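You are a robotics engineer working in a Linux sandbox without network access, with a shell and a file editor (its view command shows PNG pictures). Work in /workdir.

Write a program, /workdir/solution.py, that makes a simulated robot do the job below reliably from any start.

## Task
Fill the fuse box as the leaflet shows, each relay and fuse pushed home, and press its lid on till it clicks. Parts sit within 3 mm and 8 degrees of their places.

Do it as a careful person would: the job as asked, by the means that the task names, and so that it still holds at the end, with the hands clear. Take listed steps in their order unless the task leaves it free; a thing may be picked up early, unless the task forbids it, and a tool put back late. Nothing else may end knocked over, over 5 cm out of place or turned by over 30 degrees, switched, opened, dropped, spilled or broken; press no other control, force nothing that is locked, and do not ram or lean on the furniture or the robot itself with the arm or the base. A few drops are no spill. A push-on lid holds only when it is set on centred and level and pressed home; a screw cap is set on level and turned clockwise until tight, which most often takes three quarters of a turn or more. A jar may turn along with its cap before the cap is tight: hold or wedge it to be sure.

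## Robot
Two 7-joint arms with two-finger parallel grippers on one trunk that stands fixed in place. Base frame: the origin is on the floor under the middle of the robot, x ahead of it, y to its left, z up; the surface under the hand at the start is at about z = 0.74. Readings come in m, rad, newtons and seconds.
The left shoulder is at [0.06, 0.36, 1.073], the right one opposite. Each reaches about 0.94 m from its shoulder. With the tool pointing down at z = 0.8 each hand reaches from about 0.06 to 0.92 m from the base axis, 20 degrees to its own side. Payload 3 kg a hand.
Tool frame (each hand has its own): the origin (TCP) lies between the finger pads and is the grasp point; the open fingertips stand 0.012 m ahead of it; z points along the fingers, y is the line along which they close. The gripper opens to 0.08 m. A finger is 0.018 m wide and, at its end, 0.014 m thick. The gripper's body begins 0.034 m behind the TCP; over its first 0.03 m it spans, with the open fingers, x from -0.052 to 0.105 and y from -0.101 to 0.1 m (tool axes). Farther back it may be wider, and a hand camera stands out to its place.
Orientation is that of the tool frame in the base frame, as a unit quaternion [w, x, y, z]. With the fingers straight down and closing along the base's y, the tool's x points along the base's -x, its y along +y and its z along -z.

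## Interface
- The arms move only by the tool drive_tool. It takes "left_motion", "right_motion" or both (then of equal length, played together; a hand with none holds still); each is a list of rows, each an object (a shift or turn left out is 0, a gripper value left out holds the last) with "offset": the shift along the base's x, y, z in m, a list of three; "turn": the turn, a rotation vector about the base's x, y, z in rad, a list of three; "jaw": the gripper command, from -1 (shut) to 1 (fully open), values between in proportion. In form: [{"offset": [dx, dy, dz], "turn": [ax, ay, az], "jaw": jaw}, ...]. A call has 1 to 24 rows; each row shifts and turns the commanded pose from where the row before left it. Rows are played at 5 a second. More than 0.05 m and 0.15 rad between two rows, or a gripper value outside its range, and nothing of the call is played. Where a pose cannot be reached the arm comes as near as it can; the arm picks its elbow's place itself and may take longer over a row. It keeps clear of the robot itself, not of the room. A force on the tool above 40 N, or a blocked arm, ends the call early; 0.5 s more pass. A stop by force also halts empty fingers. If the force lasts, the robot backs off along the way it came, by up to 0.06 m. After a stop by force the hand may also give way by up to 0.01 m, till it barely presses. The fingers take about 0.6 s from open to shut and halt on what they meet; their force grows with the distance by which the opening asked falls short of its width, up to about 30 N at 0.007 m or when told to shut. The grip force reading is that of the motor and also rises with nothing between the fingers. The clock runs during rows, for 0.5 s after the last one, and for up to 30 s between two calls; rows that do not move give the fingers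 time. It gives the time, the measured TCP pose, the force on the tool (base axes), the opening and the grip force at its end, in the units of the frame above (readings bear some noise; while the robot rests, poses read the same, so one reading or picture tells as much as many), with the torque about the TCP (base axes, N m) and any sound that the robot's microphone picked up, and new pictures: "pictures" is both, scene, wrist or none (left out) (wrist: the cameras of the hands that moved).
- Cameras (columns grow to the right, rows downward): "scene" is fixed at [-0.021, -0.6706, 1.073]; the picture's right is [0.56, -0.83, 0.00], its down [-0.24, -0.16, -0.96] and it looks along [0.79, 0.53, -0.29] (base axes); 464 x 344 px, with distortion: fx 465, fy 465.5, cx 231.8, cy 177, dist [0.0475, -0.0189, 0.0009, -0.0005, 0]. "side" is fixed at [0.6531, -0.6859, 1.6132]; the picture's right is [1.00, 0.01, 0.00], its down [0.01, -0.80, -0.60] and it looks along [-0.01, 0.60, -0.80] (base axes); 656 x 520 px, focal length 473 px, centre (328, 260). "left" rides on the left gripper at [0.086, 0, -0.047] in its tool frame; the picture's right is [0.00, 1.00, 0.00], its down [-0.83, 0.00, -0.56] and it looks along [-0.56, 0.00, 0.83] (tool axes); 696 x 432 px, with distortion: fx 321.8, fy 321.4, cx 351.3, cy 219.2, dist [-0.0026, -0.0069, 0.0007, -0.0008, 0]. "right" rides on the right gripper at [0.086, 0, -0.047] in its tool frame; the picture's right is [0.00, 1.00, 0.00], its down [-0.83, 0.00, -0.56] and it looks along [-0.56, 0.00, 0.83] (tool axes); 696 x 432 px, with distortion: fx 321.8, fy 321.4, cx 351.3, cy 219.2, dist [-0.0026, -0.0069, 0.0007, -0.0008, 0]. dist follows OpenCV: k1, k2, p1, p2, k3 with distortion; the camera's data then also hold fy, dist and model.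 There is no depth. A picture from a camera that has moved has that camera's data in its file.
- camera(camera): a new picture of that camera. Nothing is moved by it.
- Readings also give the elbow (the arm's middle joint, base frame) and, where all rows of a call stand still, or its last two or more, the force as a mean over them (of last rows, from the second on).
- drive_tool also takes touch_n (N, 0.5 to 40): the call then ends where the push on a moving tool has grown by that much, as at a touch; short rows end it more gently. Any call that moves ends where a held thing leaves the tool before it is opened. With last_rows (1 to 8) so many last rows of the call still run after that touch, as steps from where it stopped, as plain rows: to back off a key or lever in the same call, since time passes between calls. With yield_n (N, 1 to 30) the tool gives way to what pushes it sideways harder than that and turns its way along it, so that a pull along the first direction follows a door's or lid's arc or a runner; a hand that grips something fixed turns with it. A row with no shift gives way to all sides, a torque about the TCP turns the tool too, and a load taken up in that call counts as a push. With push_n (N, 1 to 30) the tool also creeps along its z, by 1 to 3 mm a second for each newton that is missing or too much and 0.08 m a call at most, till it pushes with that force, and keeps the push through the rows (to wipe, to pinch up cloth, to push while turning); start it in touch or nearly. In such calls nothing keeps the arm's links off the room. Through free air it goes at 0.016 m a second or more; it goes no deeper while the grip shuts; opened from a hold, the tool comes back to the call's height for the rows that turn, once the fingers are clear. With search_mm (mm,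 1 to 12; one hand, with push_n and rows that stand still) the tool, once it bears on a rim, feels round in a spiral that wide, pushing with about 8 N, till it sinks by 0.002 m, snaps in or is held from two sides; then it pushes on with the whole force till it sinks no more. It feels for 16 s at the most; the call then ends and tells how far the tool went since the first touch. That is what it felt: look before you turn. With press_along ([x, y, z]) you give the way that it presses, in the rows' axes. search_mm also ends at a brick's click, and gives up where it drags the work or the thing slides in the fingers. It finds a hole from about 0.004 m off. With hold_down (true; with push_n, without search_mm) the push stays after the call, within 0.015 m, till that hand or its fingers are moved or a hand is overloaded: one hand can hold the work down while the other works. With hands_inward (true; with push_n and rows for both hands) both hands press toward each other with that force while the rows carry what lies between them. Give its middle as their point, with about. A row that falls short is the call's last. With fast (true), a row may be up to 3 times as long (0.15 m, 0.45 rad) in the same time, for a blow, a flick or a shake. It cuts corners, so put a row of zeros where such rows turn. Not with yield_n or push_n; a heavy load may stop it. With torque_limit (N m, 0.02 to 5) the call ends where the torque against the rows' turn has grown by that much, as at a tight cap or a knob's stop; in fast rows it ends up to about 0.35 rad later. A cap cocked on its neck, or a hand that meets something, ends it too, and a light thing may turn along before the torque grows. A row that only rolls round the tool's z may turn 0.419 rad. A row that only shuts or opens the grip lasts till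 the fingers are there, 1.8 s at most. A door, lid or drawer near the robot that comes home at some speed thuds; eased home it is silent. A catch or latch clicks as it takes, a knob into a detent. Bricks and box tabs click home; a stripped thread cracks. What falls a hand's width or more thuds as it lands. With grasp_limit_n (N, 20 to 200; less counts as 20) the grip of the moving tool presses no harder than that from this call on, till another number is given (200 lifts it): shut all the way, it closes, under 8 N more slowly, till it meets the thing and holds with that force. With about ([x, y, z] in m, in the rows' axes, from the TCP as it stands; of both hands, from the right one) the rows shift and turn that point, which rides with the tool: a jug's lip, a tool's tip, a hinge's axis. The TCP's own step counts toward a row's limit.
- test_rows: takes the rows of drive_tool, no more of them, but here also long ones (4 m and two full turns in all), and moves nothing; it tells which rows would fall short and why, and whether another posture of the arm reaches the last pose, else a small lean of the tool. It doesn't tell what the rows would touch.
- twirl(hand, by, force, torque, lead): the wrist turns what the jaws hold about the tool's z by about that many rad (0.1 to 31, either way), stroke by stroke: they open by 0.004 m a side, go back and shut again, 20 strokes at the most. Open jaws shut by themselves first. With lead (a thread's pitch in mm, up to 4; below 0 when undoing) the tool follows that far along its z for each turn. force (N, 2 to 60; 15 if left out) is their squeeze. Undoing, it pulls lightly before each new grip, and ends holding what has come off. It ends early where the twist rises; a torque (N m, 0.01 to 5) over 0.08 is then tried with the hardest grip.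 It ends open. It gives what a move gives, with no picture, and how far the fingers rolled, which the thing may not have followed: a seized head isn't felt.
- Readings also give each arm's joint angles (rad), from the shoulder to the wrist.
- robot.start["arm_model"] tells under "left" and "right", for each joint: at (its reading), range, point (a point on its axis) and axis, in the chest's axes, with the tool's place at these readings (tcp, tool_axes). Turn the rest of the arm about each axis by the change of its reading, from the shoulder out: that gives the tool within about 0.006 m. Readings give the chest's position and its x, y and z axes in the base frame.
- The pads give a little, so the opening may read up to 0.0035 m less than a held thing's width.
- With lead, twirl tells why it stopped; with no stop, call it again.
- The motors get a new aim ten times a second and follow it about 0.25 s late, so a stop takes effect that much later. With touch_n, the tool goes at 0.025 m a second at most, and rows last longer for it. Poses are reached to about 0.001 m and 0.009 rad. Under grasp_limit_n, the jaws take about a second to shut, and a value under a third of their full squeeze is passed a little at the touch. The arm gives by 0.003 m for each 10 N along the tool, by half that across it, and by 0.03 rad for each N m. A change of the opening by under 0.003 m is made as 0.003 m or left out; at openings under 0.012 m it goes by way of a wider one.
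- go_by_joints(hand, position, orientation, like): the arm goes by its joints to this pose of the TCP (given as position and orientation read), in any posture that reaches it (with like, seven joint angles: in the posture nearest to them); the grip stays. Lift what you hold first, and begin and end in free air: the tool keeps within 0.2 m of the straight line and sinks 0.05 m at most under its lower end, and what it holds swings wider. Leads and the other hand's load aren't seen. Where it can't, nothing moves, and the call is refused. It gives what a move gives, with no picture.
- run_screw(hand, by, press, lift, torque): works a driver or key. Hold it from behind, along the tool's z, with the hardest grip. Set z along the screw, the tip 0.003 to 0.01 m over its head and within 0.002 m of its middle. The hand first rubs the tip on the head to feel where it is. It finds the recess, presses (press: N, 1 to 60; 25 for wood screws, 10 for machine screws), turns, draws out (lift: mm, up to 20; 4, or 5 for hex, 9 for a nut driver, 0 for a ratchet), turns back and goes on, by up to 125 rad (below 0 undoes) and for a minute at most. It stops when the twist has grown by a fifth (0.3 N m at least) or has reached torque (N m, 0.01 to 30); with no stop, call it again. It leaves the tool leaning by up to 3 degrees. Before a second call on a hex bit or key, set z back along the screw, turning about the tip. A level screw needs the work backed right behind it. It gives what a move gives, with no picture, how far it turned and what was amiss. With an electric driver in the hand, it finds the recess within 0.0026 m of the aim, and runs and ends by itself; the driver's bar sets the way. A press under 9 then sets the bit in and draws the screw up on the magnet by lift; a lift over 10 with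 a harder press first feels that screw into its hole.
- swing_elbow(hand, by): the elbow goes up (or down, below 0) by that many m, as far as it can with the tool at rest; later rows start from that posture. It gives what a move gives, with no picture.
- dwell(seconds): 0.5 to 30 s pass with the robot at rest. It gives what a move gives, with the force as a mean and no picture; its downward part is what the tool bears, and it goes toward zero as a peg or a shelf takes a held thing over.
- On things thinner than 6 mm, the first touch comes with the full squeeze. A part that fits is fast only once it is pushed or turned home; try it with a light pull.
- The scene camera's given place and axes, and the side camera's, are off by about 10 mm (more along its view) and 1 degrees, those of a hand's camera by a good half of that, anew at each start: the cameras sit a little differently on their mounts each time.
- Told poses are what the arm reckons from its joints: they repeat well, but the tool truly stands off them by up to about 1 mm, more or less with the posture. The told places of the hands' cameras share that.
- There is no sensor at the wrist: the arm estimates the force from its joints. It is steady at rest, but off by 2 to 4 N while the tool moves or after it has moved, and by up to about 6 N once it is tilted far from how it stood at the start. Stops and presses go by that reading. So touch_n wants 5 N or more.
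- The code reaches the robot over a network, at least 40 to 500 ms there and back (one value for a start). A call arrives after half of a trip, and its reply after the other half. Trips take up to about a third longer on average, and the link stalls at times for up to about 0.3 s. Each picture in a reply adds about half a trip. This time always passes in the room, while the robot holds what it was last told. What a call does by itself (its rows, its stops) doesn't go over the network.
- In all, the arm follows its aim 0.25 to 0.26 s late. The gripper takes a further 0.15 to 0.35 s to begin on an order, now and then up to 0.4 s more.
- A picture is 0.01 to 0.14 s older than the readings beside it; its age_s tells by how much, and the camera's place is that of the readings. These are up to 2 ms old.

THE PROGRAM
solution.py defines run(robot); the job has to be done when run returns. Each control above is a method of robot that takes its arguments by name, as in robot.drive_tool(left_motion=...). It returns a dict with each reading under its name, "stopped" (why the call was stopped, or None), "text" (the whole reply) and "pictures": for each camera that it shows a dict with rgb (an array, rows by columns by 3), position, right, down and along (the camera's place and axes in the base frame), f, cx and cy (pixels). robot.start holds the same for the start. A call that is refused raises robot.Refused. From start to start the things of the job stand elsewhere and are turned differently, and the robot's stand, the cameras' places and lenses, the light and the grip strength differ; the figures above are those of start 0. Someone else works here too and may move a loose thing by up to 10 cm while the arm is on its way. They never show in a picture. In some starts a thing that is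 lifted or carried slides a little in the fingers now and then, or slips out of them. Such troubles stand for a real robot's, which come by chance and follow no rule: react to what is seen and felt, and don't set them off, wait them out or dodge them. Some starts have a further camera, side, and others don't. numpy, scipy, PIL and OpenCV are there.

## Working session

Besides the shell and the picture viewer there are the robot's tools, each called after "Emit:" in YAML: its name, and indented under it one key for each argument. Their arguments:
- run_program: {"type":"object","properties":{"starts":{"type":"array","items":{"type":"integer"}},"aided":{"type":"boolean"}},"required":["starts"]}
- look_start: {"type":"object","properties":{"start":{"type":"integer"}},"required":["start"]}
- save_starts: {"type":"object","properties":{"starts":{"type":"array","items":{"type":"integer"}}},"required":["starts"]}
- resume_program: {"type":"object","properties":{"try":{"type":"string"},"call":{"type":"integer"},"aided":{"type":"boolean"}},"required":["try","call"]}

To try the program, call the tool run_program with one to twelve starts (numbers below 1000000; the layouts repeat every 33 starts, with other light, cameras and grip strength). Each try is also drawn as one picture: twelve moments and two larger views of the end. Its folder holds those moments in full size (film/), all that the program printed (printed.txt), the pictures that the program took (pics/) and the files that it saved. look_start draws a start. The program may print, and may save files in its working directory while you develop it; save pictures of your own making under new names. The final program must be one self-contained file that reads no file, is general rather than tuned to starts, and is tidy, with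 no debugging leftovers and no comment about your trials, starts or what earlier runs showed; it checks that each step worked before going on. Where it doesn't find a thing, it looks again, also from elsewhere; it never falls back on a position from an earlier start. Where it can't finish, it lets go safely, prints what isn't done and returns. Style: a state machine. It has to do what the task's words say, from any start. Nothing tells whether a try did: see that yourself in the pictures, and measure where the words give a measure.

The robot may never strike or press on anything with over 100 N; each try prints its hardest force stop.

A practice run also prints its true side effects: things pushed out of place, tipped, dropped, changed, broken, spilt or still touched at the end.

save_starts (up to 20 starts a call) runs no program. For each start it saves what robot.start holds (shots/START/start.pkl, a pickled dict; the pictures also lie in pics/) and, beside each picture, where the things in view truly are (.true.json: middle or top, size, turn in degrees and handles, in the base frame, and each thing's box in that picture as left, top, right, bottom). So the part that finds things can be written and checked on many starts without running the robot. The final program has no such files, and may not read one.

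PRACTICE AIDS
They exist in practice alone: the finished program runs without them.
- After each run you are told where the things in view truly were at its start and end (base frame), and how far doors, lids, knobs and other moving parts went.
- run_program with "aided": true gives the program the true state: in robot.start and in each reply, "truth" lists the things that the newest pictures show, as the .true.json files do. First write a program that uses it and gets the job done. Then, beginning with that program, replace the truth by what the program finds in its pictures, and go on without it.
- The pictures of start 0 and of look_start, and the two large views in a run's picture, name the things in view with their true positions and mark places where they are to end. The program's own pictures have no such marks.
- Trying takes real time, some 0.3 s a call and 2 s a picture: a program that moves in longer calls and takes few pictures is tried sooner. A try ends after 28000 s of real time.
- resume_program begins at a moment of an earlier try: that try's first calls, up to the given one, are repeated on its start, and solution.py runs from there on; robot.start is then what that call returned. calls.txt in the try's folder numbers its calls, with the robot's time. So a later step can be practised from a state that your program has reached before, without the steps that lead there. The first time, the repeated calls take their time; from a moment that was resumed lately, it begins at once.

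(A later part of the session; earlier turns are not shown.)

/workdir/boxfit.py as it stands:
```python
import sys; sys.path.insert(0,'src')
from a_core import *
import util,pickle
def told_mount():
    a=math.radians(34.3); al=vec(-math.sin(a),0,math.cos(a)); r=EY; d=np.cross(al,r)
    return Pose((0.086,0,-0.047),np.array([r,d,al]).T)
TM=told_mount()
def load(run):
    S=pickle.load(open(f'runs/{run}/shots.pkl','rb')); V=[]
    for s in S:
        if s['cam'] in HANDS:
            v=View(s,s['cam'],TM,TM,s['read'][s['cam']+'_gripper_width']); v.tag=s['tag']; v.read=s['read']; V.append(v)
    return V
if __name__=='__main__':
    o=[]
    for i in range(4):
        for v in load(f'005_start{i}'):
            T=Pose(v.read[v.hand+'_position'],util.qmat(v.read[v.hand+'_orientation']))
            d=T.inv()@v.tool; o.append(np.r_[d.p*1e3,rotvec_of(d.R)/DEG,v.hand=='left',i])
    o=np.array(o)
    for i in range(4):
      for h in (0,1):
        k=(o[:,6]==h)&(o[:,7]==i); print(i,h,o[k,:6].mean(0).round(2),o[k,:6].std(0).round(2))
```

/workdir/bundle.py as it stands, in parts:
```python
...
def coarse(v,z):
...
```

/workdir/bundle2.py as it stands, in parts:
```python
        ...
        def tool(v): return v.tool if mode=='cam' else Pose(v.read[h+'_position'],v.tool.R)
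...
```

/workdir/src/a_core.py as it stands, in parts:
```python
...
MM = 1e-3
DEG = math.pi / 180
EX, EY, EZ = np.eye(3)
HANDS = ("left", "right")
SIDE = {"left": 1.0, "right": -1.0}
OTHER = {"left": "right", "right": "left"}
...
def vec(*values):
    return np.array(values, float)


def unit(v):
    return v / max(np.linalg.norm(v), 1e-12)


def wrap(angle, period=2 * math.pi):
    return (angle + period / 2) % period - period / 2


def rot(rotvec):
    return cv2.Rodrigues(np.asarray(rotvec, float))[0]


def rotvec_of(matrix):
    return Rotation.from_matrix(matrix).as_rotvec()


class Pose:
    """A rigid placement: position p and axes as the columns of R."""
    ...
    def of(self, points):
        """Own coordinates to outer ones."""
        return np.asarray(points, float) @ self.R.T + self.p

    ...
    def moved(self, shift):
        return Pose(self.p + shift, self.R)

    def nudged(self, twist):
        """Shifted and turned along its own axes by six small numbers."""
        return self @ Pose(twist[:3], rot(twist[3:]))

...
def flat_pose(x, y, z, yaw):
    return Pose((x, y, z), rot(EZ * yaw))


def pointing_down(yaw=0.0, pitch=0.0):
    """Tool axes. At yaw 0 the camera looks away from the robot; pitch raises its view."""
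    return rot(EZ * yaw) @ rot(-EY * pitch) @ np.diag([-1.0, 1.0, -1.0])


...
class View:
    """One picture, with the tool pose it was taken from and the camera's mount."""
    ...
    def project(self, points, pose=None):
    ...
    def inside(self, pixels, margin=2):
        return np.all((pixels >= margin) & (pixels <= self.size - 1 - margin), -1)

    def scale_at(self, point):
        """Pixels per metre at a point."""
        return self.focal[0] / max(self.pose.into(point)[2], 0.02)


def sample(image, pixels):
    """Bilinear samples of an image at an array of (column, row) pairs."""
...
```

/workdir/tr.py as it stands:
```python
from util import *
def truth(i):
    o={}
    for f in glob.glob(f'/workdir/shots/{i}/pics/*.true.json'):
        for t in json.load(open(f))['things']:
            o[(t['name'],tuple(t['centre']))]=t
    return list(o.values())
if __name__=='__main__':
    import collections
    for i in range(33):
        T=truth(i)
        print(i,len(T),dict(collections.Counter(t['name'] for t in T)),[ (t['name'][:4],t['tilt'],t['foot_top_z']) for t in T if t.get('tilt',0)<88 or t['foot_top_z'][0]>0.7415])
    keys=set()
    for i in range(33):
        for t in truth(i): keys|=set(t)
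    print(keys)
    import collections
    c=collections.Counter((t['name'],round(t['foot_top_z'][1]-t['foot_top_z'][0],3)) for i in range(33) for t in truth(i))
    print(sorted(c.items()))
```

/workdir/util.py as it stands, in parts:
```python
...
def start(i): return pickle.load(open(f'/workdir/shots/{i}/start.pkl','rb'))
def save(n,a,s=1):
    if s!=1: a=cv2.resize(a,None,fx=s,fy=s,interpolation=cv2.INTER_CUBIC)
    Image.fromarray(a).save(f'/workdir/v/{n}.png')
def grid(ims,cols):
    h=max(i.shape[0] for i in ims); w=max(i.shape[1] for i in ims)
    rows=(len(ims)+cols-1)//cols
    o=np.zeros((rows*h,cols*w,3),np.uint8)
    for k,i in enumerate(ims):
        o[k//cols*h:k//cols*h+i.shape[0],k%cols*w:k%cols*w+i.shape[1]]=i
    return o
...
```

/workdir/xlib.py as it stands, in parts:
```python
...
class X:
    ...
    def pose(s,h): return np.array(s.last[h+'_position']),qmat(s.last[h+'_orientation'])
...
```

View /workdir/v/a.png

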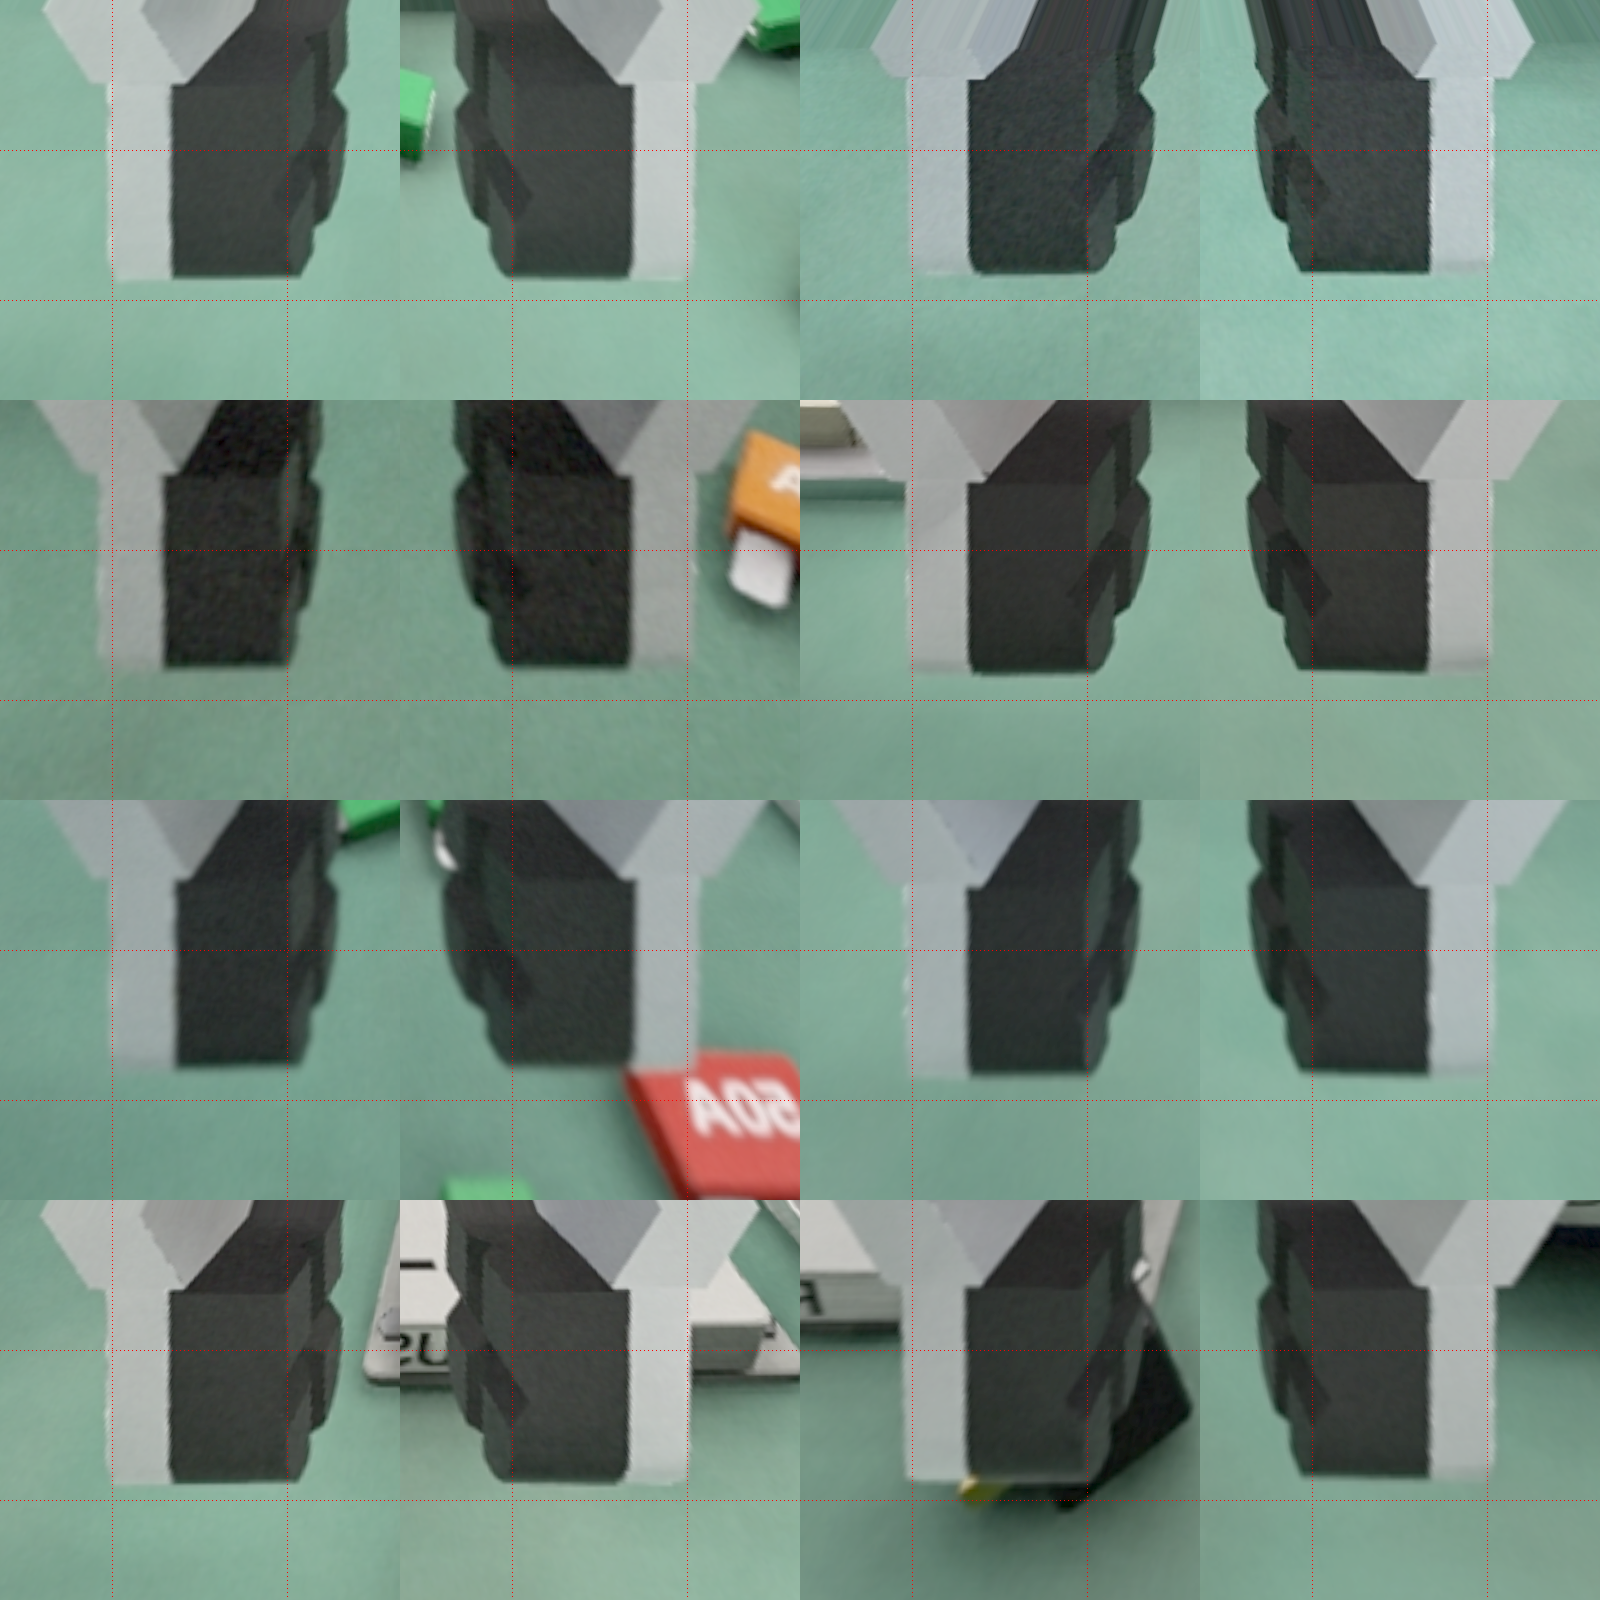

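```bash
cd /workdir; cat > parts0.py <<'E'
from bundle import *
from tr import truth
M=pickle.load(open('mounts.pkl','rb'))
def rectv(v,F,ur,vr,res,g=.005):
    a,b=np.meshgrid(np.arange(*ur,res),np.arange(*vr,res))
    im=sample(v.rgb,v.project(F.of(np.stack([a,b,0*a],-1)))); im=(255*(im/255.)**.75).astype(np.uint8)
    for k in np.arange(np.ceil(ur[0]/g),ur[1]/g): im[::5,min(int(round((k*g-ur[0])/res)),im.shape[1]-1)]=(255,0,0) if k else (0,0,255)
    for k in np.arange(np.ceil(vr[0]/g),vr[1]/g): im[min(int(round((k*g-vr[0])/res)),im.shape[0]-1),::5]=(255,0,0) if k else (0,0,255)
    return im
if __name__=='__main__':
  ims={}
  for run in (0,2,3):
    V=load(f'005_start{run}')
    for v in V: v.pose=v.tool@TM.nudged(M[run,v.hand])
    for t in truth(run):
        if t['tilt']!=90: continue
        c=np.array(t['centre']);c[2]=t['foot_top_z'][1]
        def sc(v):
            d=unit(v.pose.p-c); return v.inside(v.project(c),60)*v.scale_at(c)*d[2]**4
        v=max(V,key=sc)
        ims.setdefault(t['name'],[]).append((sc(v),rectv(v,flat_pose(*c,t['yaw']*DEG),(-.024,.024),(-.024,.024),.0001)))
  util.save('a',util.grid([i[1] for k in ims for i in sorted(ims[k],key=lambda a:-a[0])[:4]],4))
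E
python3 parts0.py
```

```text
(no output)
```

View /workdir/v/a.png

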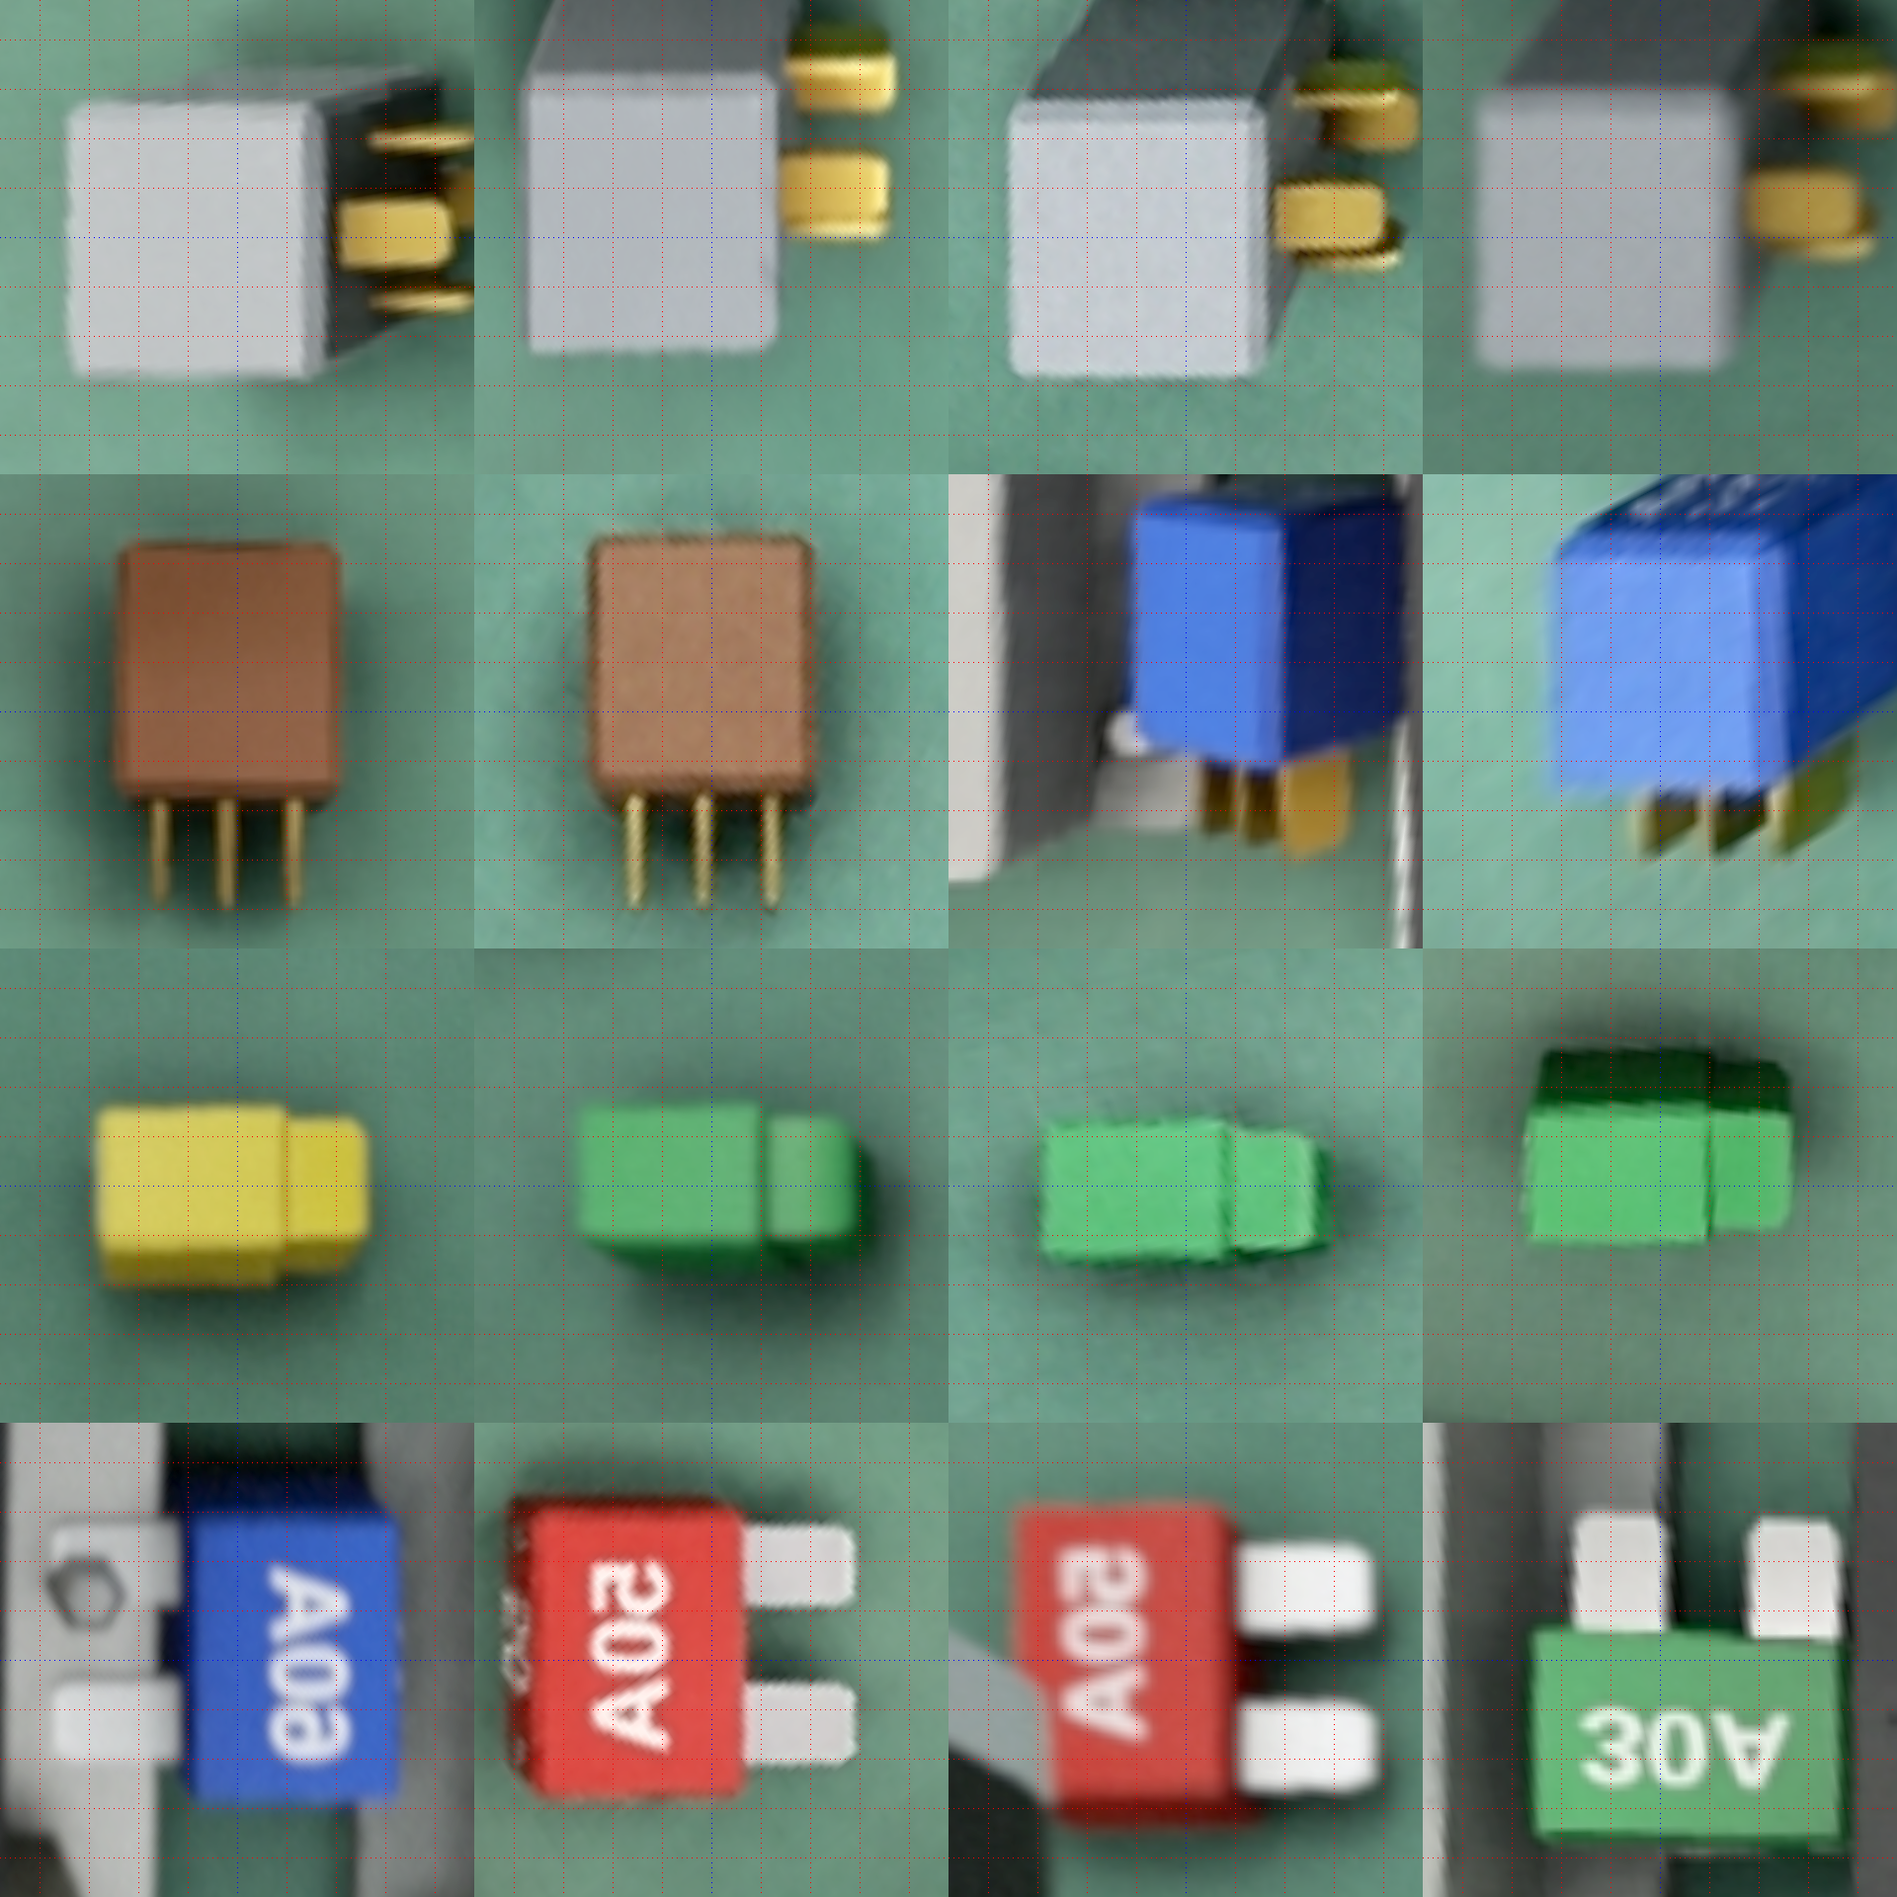

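```bash
cd /workdir; cat > xlib2.py <<'E'
import sys; sys.path.insert(0,'/workdir/src')
import pickle
LOG=open('log.txt','w')
def log(*a): print(*a,file=LOG,flush=True)
np.set_printoptions(suppress=True,linewidth=200,precision=2)
def qmat(q): return Rotation.from_quat([q[1],q[2],q[3],q[0]]).as_matrix()
class X:
    def __init__(s,robot):
        s.r=robot; s.last=robot.start; s.shots=[]; s.cmd={h:s.pose(h) for h in HANDS}
    def pose(s,h): return Pose(s.last[h+'_position'],qmat(s.last[h+'_orientation']))
    def rows(s,h,T,n=None):
        d=T.p-s.cmd[h].p; w=rotvec_of(T.R@s.cmd[h].R.T)
        n=n or max(1,int(np.ceil(max(np.linalg.norm(d)/.04,np.linalg.norm(w)/.13))))
        return [{'offset':(d/n).tolist(),'turn':(w/n).tolist()} for _ in range(n)]
    def say(s,what,h):
        L=s.last; log(what,h,L['clock'],np.array(L[h+'_position'])*1e3,'F',L[h+'_force'],'w',L[h+'_gripper_width'],L[h+'_grasp_force'],L['stopped'],{k:v for k,v in L.items() if not k.startswith(('left','right','chest')) and k not in('text','pictures','clock','stopped')})
    def go(s,h,T,n=None,**k):
        rows=s.rows(h,T,n)
        for i in range(0,len(rows),24): s.last=s.r.drive_tool(**{h+'_motion':rows[i:i+24]},**k)
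        s.cmd[h]=s.pose(h) if s.last['stopped'] or 'push_n' in k else T
        s.say('go %s'%((s.pose(h).p-T.p)*1e3),h)
    def jaw(s,h,w,**k):
        s.last=s.r.drive_tool(**{h+'_motion':[{'jaw':w/.04-1}]},**k); s.say('jaw',h)
    def shot(s,c,tag=''):
        d=dict(s.r.camera(camera=c)['pictures'][c]); d['cam']=c; d['tag']=tag
        d['read']={k:v for k,v in s.last.items() if k not in('pictures','text')}
        s.shots.append(d); pickle.dump(s.shots,open('shots.pkl','wb'))
E
cat src/a_core.py xlib2.py > solution.py; cat >> solution.py <<'E'
def run(robot):
    x=X(robot)
    x.go('right',Pose([0.45,-0.4,1.0],pointing_down()))
    jobs=[('left',(0.673,0.345),-75,.028,.028,25,12,3,23,'perp',(44,81),.028,0),
          ('left',(0.492,-0.003),242,.023,.0155,25,12,1,25,'same',(0,66),.023,0),
          ('left',(0.503,-0.127),102,.014,.012,19,8,-2.5,21,'perp',(0,-21),.012,1.5),
          ('right',(0.658,-0.46),88,.029,.009,21.5,12.5,1.5,21.5,'perp',(-44,-18),.009,0)]
    for A,c,pins,w,hgt,body,pin,az,bz,mode,sock,wb,err in jobs:
        B=OTHER[A]; s=SIDE[A]
        d=vec(math.cos(pins*DEG),math.sin(pins*DEG),0)
        o=vec(*c,.74+hgt/2)+d*(body-pin)/2*MM
        yaw=wrap(pins*DEG+math.pi)
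        G=Pose(o-d*az*MM,pointing_down(yaw)); G.p[2]=.7535 if hgt<.02 else .757
        dz=G.p[2]-o[2]
        x.go(A,Pose(G.p+EZ*.12,pointing_down(yaw/2)));x.go(A,G.moved(EZ*.05)); x.jaw(A,w+.012); x.shot(A,'pre')
        x.go(A,G,touch_n=10); x.jaw(A,0); x.go(A,G.moved(EZ*.15)); x.shot(A,'held')
        x.go(A,Pose([.47,s*.1,.95],pointing_down(yaw/2-s*.5)))
        H=Pose([.47,0,.92],rot(-EX*s*45*DEG)@pointing_down(-s*90*DEG))
        x.go(A,H)
        RB=rot(EX*s*45*DEG)@pointing_down(s*90*DEG if mode=='same' else 0)
        T=Pose(H.of([-(bz-az)*MM,0,dz]),RB)
        x.go(B,T.moved(-RB[:,2]*.12)); x.jaw(B,wb+.008); x.go(B,T.moved(-RB[:,2]*.03)); x.shot(B,'near');x.shot(A,'near')
        x.go(B,T,touch_n=8); x.jaw(B,0); x.say('both',A); x.shot(B,'both');x.shot(A,'both')
        x.jaw(A,w+.012); x.go(B,T.moved(-RB[:,2]*.06)); x.shot(B,'got')
        x.go(A,Pose([.45,s*.35,1.0],pointing_down()))
        I=Pose([.635+sock[0]*MM+err*MM,-.05+sock[1]*MM,.79+bz*MM],pointing_down(s*90*DEG))
        x.go(B,I.moved(EZ*.08)); x.go(B,I.moved(EZ*(pin+3)*MM)); x.shot(B,'over')
        for k in range(int(pin/2)+4):
            x.go(B,I.moved(EZ*(pin+1-2*k)*MM),n=2)
            if x.last['stopped'] or x.last[B+'_force'][2]>28: break
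        log(x.last['text']); x.shot(B,'in')
        x.jaw(B,wb+.005); x.go(B,I.moved(EZ*.08)); x.shot(B,'done')
        x.go(B,Pose([.45,-s*.35,1.0],pointing_down()))
E
cat > show.py <<'E'
import sys,glob; from util import *
R=sorted(glob.glob('runs/*'))[-1] if sys.argv[1]=='-' else 'runs/'+sys.argv[1]
S=pickle.load(open(R+'/shots.pkl','rb')); ims=[]
for i,s in enumerate(S):
    if s['tag'] in sys.argv[2].split(','):
        im=np.ascontiguousarray(s['rgb'][::-1,::-1][:260,190:510]); cv2.putText(im,f"{i} {s['cam']} {s['tag']}",(5,250),0,.5,(255,255,0)); ims.append(im)
save('a',grid(ims,int(sys.argv[3])),float(sys.argv[4]))
E
```

```text
(no output)
```

Emit:
run_program:
  starts: [0]

```text
start 0: the program ran to its end; ended at 264 s after 163 calls; force stops 0; side effects: none; picture: runs/006_start0/film.png
truly, at the start (base frame, m): square relay middle [0.673, 0.345, 0.754], turned -75.0 degrees; square relay middle [0.764, -0.128, 0.754], turned -171.0 degrees; square relay middle [0.738, 0.312, 0.754], turned 67.0 degrees; square relay middle [0.785, 0.008, 0.754], turned -113.0 degrees; narrow relay middle [0.786, 0.143, 0.748], turned -112.0 degrees; narrow relay middle [0.492, -0.003, 0.748], turned 152.0 degrees; narrow relay middle [0.696, 0.102, 0.752], turned -165.0 degrees; cartridge fuse middle [0.438, -0.225, 0.746], turned -131.0 degrees; cartridge fuse middle [0.503, -0.127, 0.746], turned 102.0 degrees; cartridge fuse middle [0.507, -0.22, 0.746], turned 65.0 degrees; cartridge fuse middle [0.755, -0.386, 0.746], turned -73.0 degrees; cartridge fuse middle [0.547, -0.311, 0.746], turned -68.0 degrees; maxi fuse middle [0.731, -0.467, 0.744], turned -91.0 degrees; maxi fuse middle [0.781, -0.201, 0.744], turned -99.0 degrees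; maxi fuse middle [0.624, -0.206, 0.747], turned 90.0 degrees; maxi fuse middle [0.658, -0.46, 0.744], turned 88.0 degrees
truly, at the end (base frame, m): square relay middle [0.68, 0.032, 0.802], turned 180.0 degrees; square relay middle [0.764, -0.128, 0.754], turned -171.0 degrees; square relay middle [0.738, 0.312, 0.754], turned 67.0 degrees; square relay middle [0.785, 0.008, 0.754], turned -113.0 degrees; narrow relay middle [0.786, 0.143, 0.748], turned -112.0 degrees; narrow relay middle [0.636, 0.016, 0.798], turned 1.0 degrees; narrow relay middle [0.696, 0.102, 0.752], turned -165.0 degrees; cartridge fuse middle [0.438, -0.225, 0.746], turned -131.0 degrees; cartridge fuse middle [0.636, -0.071, 0.796], turned -180.0 degrees; cartridge fuse middle [0.507, -0.22, 0.746], turned 65.0 degrees; cartridge fuse middle [0.755, -0.386, 0.746], turned -73.0 degrees; cartridge fuse middle [0.547, -0.311, 0.746], turned -68.0 degrees; maxi fuse middle [0.731, -0.467, 0.744], turned -91.0 degrees; maxi fuse middle [0.781, -0.201, 0.744], turned -99.0 degrees; maxi fuse middle [0.624, -0.206, 0.747], turned 90.0 degrees; maxi fuse middle [0.592, -0.068, 0.794], turned 180.0 degrees
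```

```bash
cd /workdir; R=$(ls -d runs/* | tail -1); grep -E '^(go|jaw|both)' $R/log.txt | awk '/^jaw|^both|sound|ouch|orce/ || /\[ *(6[0-9][0-9]|59[0-9])\.?[0-9]* .* 8[0-3][0-9]/' | cut -c1-170; python3 show.py - held,near,both,got,over,in,done 9 0.7
```

```text
go [ 0.69 -0.02  0.3 ] left 7.1 [674.6 341.6 807.3] F [-0.8, -0.6, 1.5] w 0.08 0.1 None {}
jaw left 8.6 [674.6 341.6 807.3] F [-0.7, -0.5, 1.7] w 0.04 0.0 None {}
jaw left 13.4 [674.  341.1 757. ] F [0.8, -0.9, 1.3] w 0.0275 29.8 None {}
jaw right 27.9 [ 470.2 -100.2 1017.3] F [-1.7, 1.7, -0.1] w 0.036 0.2 None {}
jaw right 34.1 [469.9 -16.4 931.5] F [-1.9, -1.4, 1.6] w 0.0273 30.3 None {}
both left 34.1 [470.9   0.2 920.5] F [0.4, 1.1, 1.6] w 0.0275 30.1 None {}
jaw left 36.8 [470.6  -1.3 919.6] F [1.2, -0.7, -0.9] w 0.0397 0.0 None {}
go [-0.3  0.5  0.8] right 47.5 [678.7  31.5 828.8] F [-3.1, -0.6, 1.6] w 0.0273 29.3 None {}
go [0.  0.2 1.3] right 49.4 [679.   31.2 827.3] F [-2.4, -2.8, 4.5] w 0.0273 29.8 None {}
go [ 0.3 -0.2  1.2] right 50.6 [679.3  30.8 825.2] F [1.5, -2.3, 3.1] w 0.0273 29.9 None {}
go [ 0.2 -0.1  2.4] right 51.9 [679.2  30.9 824.4] F [0.6, -3.2, 5.7] w 0.0273 30.6 None {}
go [ 0.2 -0.1  3.7] right 53.2 [679.2  30.9 823.7] F [-1.6, -3.9, 8.1] w 0.0273 30.2 None {}
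go [ 0.3 -0.3  5. ] right 54.5 [679.3  30.7 823. ] F [-3.5, -4.1, 10.8] w 0.0273 30.5 None {}
go [ 0.3 -0.3  6.6] right 55.8 [679.3  30.7 822.6] F [-4.4, -4.8, 13.0] w 0.0273 30.3 None {}
go [ 0.  -0.1  8.1] right 57.1 [679.   30.9 822.1] F [-5.8, -5.7, 16.5] w 0.0273 30.3 None {}
go [ 0.  -0.1  9.8] right 58.4 [679.   30.9 821.8] F [-6.9, -6.4, 18.9] w 0.0273 29.9 None {}
go [ 0.3 -0.2 11.1] right 59.7 [679.3  30.8 821.1] F [-8.0, -7.2, 21.6] w 0.0273 29.8 None {}
go [ 0.3 -0.3 12.8] right 61.0 [679.3  30.7 820.8] F [-9.2, -7.9, 24.1] w 0.0273 29.7 None {}
jaw right 63.9 [679.1  30.8 820.7] F [-1.8, 0.4, 2.6] w 0.0331 0.1 None {}
jaw left 77.0 [490.2  -8.7 802.6] F [1.5, -0.1, 1.7] w 0.0345 0.1 None {}
jaw left 82.0 [491.2  -9.6 754.6] F [-1.4, -1.2, 7.0] w 0.0223 30.2 None {}
jaw right 96.1 [ 469.6 -105.5 1018. ] F [-0.8, 2.9, 2.7] w 0.0302 0.0 None {}
jaw right 102.4 [470.5 -20.9 933.3] F [-0.1, 1.1, 2.3] w 0.0223 29.9 None {}
both left 102.4 [469.1  -0.2 919.4] F [-1.7, -1.0, 0.3] w 0.0223 29.6 None {}
jaw left 105.0 [470.8  -0.3 919.6] F [0.6, -1.2, 0.2] w 0.0354 0.0 None {}
go [0.1 0.9 0.7] right 114.3 [635.1  16.9 830.7] F [-1.3, -0.8, 2.6] w 0.0223 30.0 None {}
go [-0.2  0.5  0.2] right 116.2 [634.8  16.5 828.2] F [-0.1, -0.4, 3.3] w 0.0223 29.5 None {}
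go [1.  0.4 0.9] right 117.5 [636.   16.4 826.9] F [2.5, -0.3, 4.8] w 0.0223 30.2 None {}
go [0.8 0.5 2.2] right 118.8 [635.8  16.5 826.2] F [4.5, 0.5, 6.8] w 0.0223 29.7 None {}
go [0.6 1.  3.2] right 120.1 [635.6  17.  825.2] F [2.7, 1.0, 8.2] w 0.0223 30.4 None {}
go [0.8 1.1 3.1] right 121.3 [635.8  17.1 823.1] F [0.8, 0.0, 5.8] w 0.0223 30.2 None {}
go [0.8 1.1 4.6] right 122.7 [635.8  17.1 822.6] F [1.2, -0.1, 8.0] w 0.0223 30.1 None {}
go [0.5 1.2 5.4] right 124.0 [635.5  17.2 821.4] F [0.3, -1.6, 11.5] w 0.0223 29.8 None {}
go [0.5 1.3 6.9] right 125.2 [635.5  17.3 820.9] F [-0.2, -2.0, 13.7] w 0.0223 29.5 None {}
go [0.8 1.6 8.7] right 126.5 [635.8  17.6 820.7] F [-1.0, -3.0, 16.5] w 0.0223 29.8 None {}
go [0.5 1.4 6.5] right 127.8 [635.5  17.4 816.5] F [-1.7, -2.8, 15.1] w 0.0223 30.0 None {'heard': 'snap'}
jaw right 130.1 [635.4  17.3 816.4] F [-0.9, -1.1, 2.8] w 0.0284 0.0 None {}
jaw left 142.9 [ 501.4 -120.3  803.4] F [-1.0, 0.4, 1.8] w 0.0264 0.0 None {}
jaw left 147.8 [ 501.8 -119.9  755.2] F [-2.4, 1.1, 7.2] w 0.0133 30.4 None {}
jaw right 158.4 [ 470.5 -107.  1016.8] F [-0.7, 0.4, 0.8] w 0.0203 0.0 None {}
jaw right 164.7 [470.6 -24.  930.8] F [1.1, -0.8, 3.3] w 0.0113 30.3 None {}
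both left 164.7 [470.6   0.1 919.7] F [-0.2, 1.4, 0.6] w 0.0133 29.8 None {}
jaw left 167.2 [469.8  -1.  919.4] F [1.3, -0.6, -1.9] w 0.0261 0.0 None {}
go [ 1.  -1.1  0.7] right 178.0 [637.5 -72.1 822.7] F [-2.0, -2.4, 1.5] w 0.0113 29.6 None {}
go [ 0.3 -0.8  2.4] right 180.1 [636.8 -71.8 822.4] F [-4.2, -2.5, 5.6] w 0.0113 30.5 None {}
go [ 0.4 -1.1  2.4] right 181.4 [636.9 -72.1 820.4] F [-3.2, -2.2, 6.7] w 0.0113 30.2 None {}
go [ 0.5 -1.   4. ] right 182.7 [637. -72. 820.] F [-6.4, -4.5, 10.9] w 0.0113 29.8 None {}
go [ 0.2 -1.   5.5] right 184.0 [636.7 -72.  819.5] F [-4.7, -3.7, 13.0] w 0.0113 30.0 None {}
go [ 0.3 -1.   6. ] right 185.3 [636.8 -72.  818. ] F [-4.1, -3.6, 14.2] w 0.0113 30.0 None {}
go [ 0.3 -1.   7.4] right 186.6 [636.8 -72.  817.4] F [-4.9, -4.6, 16.8] w 0.0113 29.9 None {}
go [ 0.3 -1.   5.6] right 187.9 [636.8 -72.  813.6] F [-5.9, -6.2, 14.2] w 0.0113 30.0 None {'heard': 'snap'}
go [ 0.2 -1.   7.6] right 189.2 [636.7 -72.  813.6] F [-5.3, -5.6, 17.3] w 0.0113 29.8 None {}
jaw right 192.1 [636.7 -72.1 813.7] F [-0.7, -1.3, 2.8] w 0.0171 0.1 None {}
go [ 1.1 -1.5  0.4] right 202.4 [ 659.2 -458.5  803.9] F [-1.2, -0.4, 3.7] w 0.0171 0.0 None {}
jaw right 203.9 [ 659.2 -458.9  804. ] F [-1.4, -0.5, 3.8] w 0.0412 0.1 None {}
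jaw right 209.1 [ 659.1 -458.3  754.1] F [-1.4, -1.1, 1.6] w 0.0284 30.3 None {}
jaw left 222.4 [ 471.2  105.  1012.1] F [0.5, 0.0, -0.2] w 0.0171 0.0 None {}
jaw left 228.8 [471.   19.7 927.5] F [0.3, 0.1, 1.8] w 0.0081 29.7 None {}
both right 228.8 [470.9  -1.6 919.7] F [-2.0, 2.1, 0.7] w 0.0284 29.6 None {}
jaw right 231.7 [471.   -1.5 919.6] F [-1.2, 1.5, 0.9] w 0.0415 0.2 None {}
go [ 0.  -0.6  0.1] left 242.3 [591.  -68.6 827.1] F [-0.4, -0.7, 2.1] w 0.0081 29.8 None {}
go [ 0.3 -0.5 -0.8] left 244.2 [591.3 -68.5 824.2] F [-0.7, -0.5, 2.2] w 0.0081 30.0 None {}
go [ 0.6 -0.5  0.4] left 245.5 [591.6 -68.5 823.4] F [-0.7, -0.9, 2.4] w 0.0081 30.2 None {}
go [ 0.4 -0.8  1.1] left 246.8 [591.4 -68.8 822.1] F [-0.9, -1.2, 4.5] w 0.0081 29.6 None {}
go [ 0.3 -0.9  1.8] left 248.1 [591.3 -68.9 820.8] F [-2.1, -0.5, 7.1] w 0.0081 29.9 None {}
go [ 0.4 -1.1  1.3] left 249.3 [591.4 -69.1 818.3] F [-1.8, -0.8, 6.5] w 0.0081 29.7 None {}
go [ 0.4 -1.1  2.9] left 250.7 [591.4 -69.1 817.9] F [-2.7, -0.3, 9.2] w 0.0081 30.0 None {}
go [ 0.4 -1.2  4.1] left 251.9 [591.4 -69.2 817.1] F [-3.7, 0.4, 12.9] w 0.0081 29.5 None {}
go [ 0.4 -1.2  5.7] left 253.3 [591.4 -69.2 816.7] F [-4.5, 1.0, 15.0] w 0.0081 29.8 None {}
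go [ 0.3 -1.3  2.9] left 254.6 [591.3 -69.3 811.9] F [-2.4, 0.8, 10.3] w 0.0081 30.8 None {'heard': 'snap'}
go [ 0.3 -1.3  4.8] left 255.8 [591.3 -69.3 811.8] F [-4.1, 1.7, 13.9] w 0.0081 29.9 None {}
jaw left 258.4 [591.2 -69.2 811.7] F [-0.2, -0.9, 2.4] w 0.0142 0.0 None {}
```

View /workdir/v/a.png

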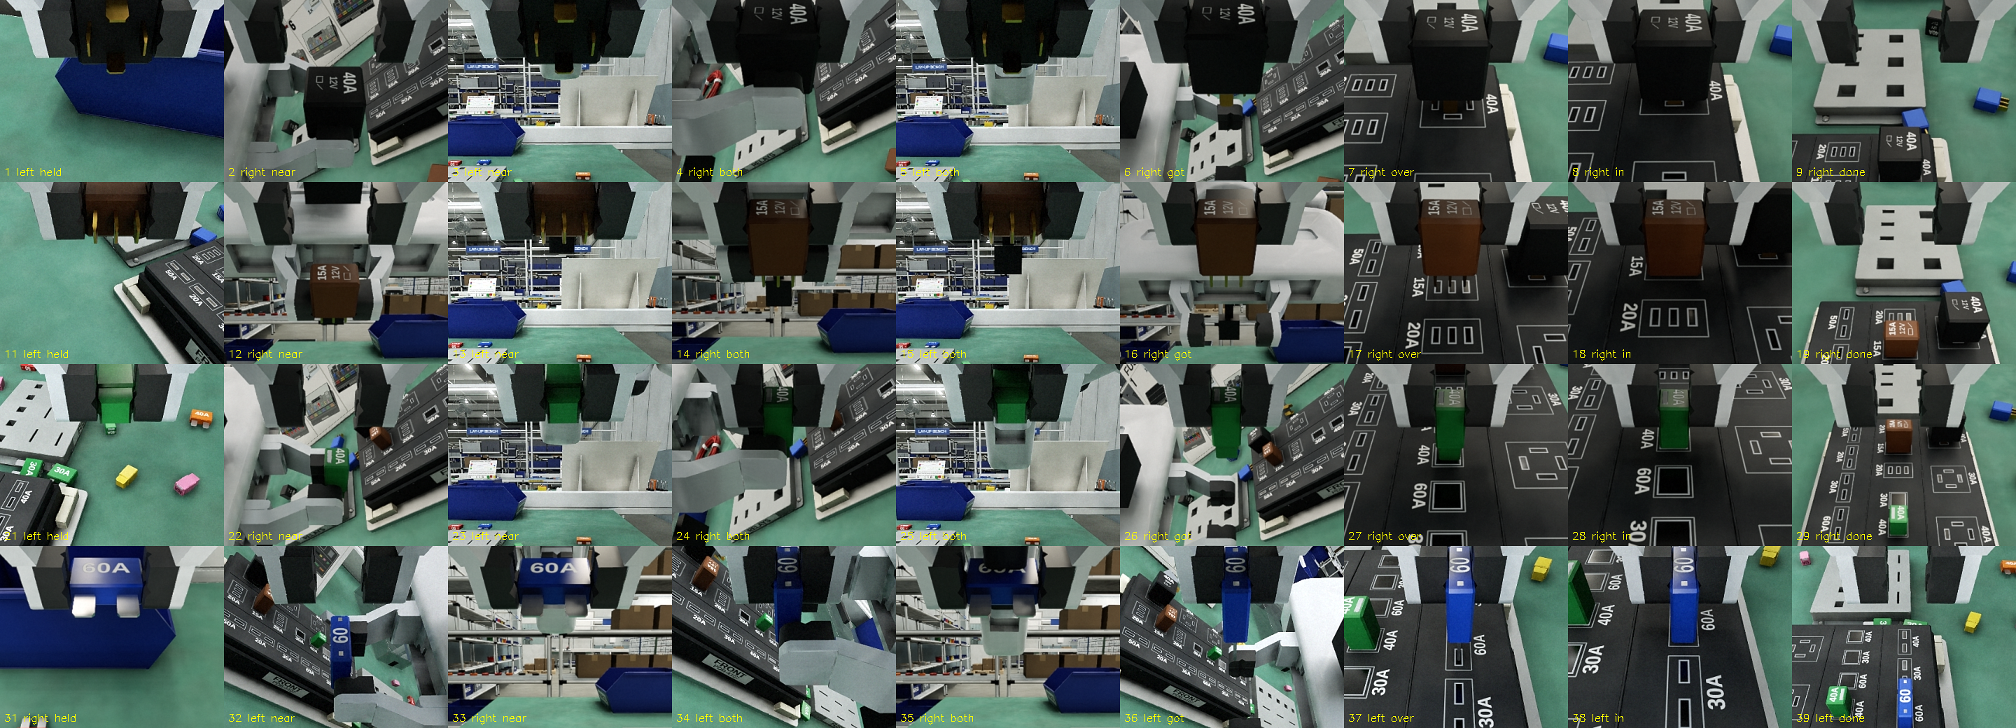

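```bash
cd /workdir; cat > allbox.py <<'E'
from bundle import *
from tr import truth
from parts0 import rectv
ims=[];big=[];BX={}
for i in range(33):
    s=util.start(i); V=[View(s['pictures'][h],h,TM,TM,.08) for h in HANDS]
    r=[(coarse(v,z),v) for v in V for z in (.78,.79,.80)]
    (sc,B),v=max(r,key=lambda a:a[0][0]); T=np.array([t['centre'] for t in truth(i)])
    print(i,round(float(sc)),B.p,round(B.yaw/DEG),'parts x',T[:,0].min(),T[:,0].max(),'y',T[:,1].min(),T[:,1].max())
    ims.append(rectv(v,B@Pose(R=np.array([[0,-1,0],[-1,0,0],[0,0,-1.]])),(-.115,.115),(-.072,.066),.0006,1))
util.save('a',util.grid(ims,5))
E
python3 allbox.py
```

```text
0 129 [ 0.632 -0.058  0.8  ] 0 parts x 0.438 0.786 y -0.467 0.345
1 138 [0.62  0.104 0.79 ] 0 parts x 0.42 0.815 y -0.254 0.455
2 123 [ 0.63  -0.052  0.78 ] 0 parts x 0.38 0.808 y -0.427 0.371
3 155 [ 0.588 -0.051  0.79 ] 1 parts x 0.388 0.765 y -0.435 0.352
4 156 [ 0.628 -0.051  0.79 ] 1 parts x 0.416 0.789 y -0.463 0.297
5 149 [ 0.576 -0.048  0.79 ] 0 parts x 0.41 0.753 y -0.459 0.307
6 95 [ 0.587 -0.002  0.78 ] 0 parts x 0.346 0.736 y -0.368 0.414
7 150 [0.58  0.052 0.79 ] 0 parts x 0.415 0.747 y -0.383 0.446
8 145 [0.638 0.099 0.8  ] 0 parts x 0.444 0.796 y -0.337 0.54
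9 118 [ 0.635 -0.044  0.79 ] 1 parts x 0.465 0.812 y -0.476 0.373
10 116 [ 0.687 -0.051  0.79 ] 0 parts x 0.49 0.836 y -0.491 0.331
11 150 [ 0.589 -0.097  0.79 ] 0 parts x 0.359 0.835 y -0.5 0.226
12 109 [ 0.587 -0.099  0.78 ] -1 parts x 0.424 0.758 y -0.497 0.309
13 162 [ 0.575 -0.053  0.79 ] 0 parts x 0.39 0.796 y -0.469 0.335
14 131 [0.581 0.002 0.79 ] 0 parts x 0.341 0.84 y -0.396 0.371
15 151 [0.594 0.056 0.78 ] 0 parts x 0.376 0.745 y -0.373 0.41
16 131 [0.62  0.004 0.8  ] 0 parts x 0.398 0.829 y -0.389 0.364
17 93 [0.682 0.057 0.79 ] -1 parts x 0.417 0.861 y -0.301 0.225
18 87 [ 0.694 -0.093  0.78 ] 0 parts x 0.453 0.843 y -0.451 0.299
19 85 [ 0.578 -0.061  0.79 ] 0 parts x 0.357 0.777 y -0.415 0.311
20 118 [0.579 0.101 0.78 ] 0 parts x 0.424 0.767 y -0.335 0.505
21 107 [ 0.689 -0.099  0.79 ] 0 parts x 0.502 0.862 y -0.507 0.291
22 139 [0.682 0.054 0.79 ] 0 parts x 0.492 0.844 y -0.38 0.468
23 104 [0.579 0.043 0.78 ] 0 parts x 0.326 0.749 y -0.385 0.431
24 117 [ 0.63  -0.108  0.79 ] -1 parts x 0.446 0.82 y -0.518 0.239
25 74 [ 0.628 -0.046  0.8  ] 0 parts x 0.48 0.8 y -0.43 0.394
26 96 [0.639 0.104 0.79 ] 0 parts x 0.446 0.836 y -0.31 0.438
27 146 [ 0.593 -0.098  0.79 ] 0 parts x 0.392 0.728 y -0.518 0.346
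28 110 [ 0.626 -0.001  0.8  ] 0 parts x 0.495 0.795 y -0.399 0.425
29 145 [0.595 0.048 0.78 ] 0 parts x 0.395 0.814 y -0.337 0.392
30 163 [ 0.594 -0.1    0.79 ] 0 parts x 0.35 0.742 y -0.536 0.276
31 133 [ 0.598 -0.046  0.79 ] -1 parts x 0.397 0.775 y -0.454 0.351
32 124 [0.585 0.05  0.79 ] 0 parts x 0.411 0.784 y -0.339 0.379
```

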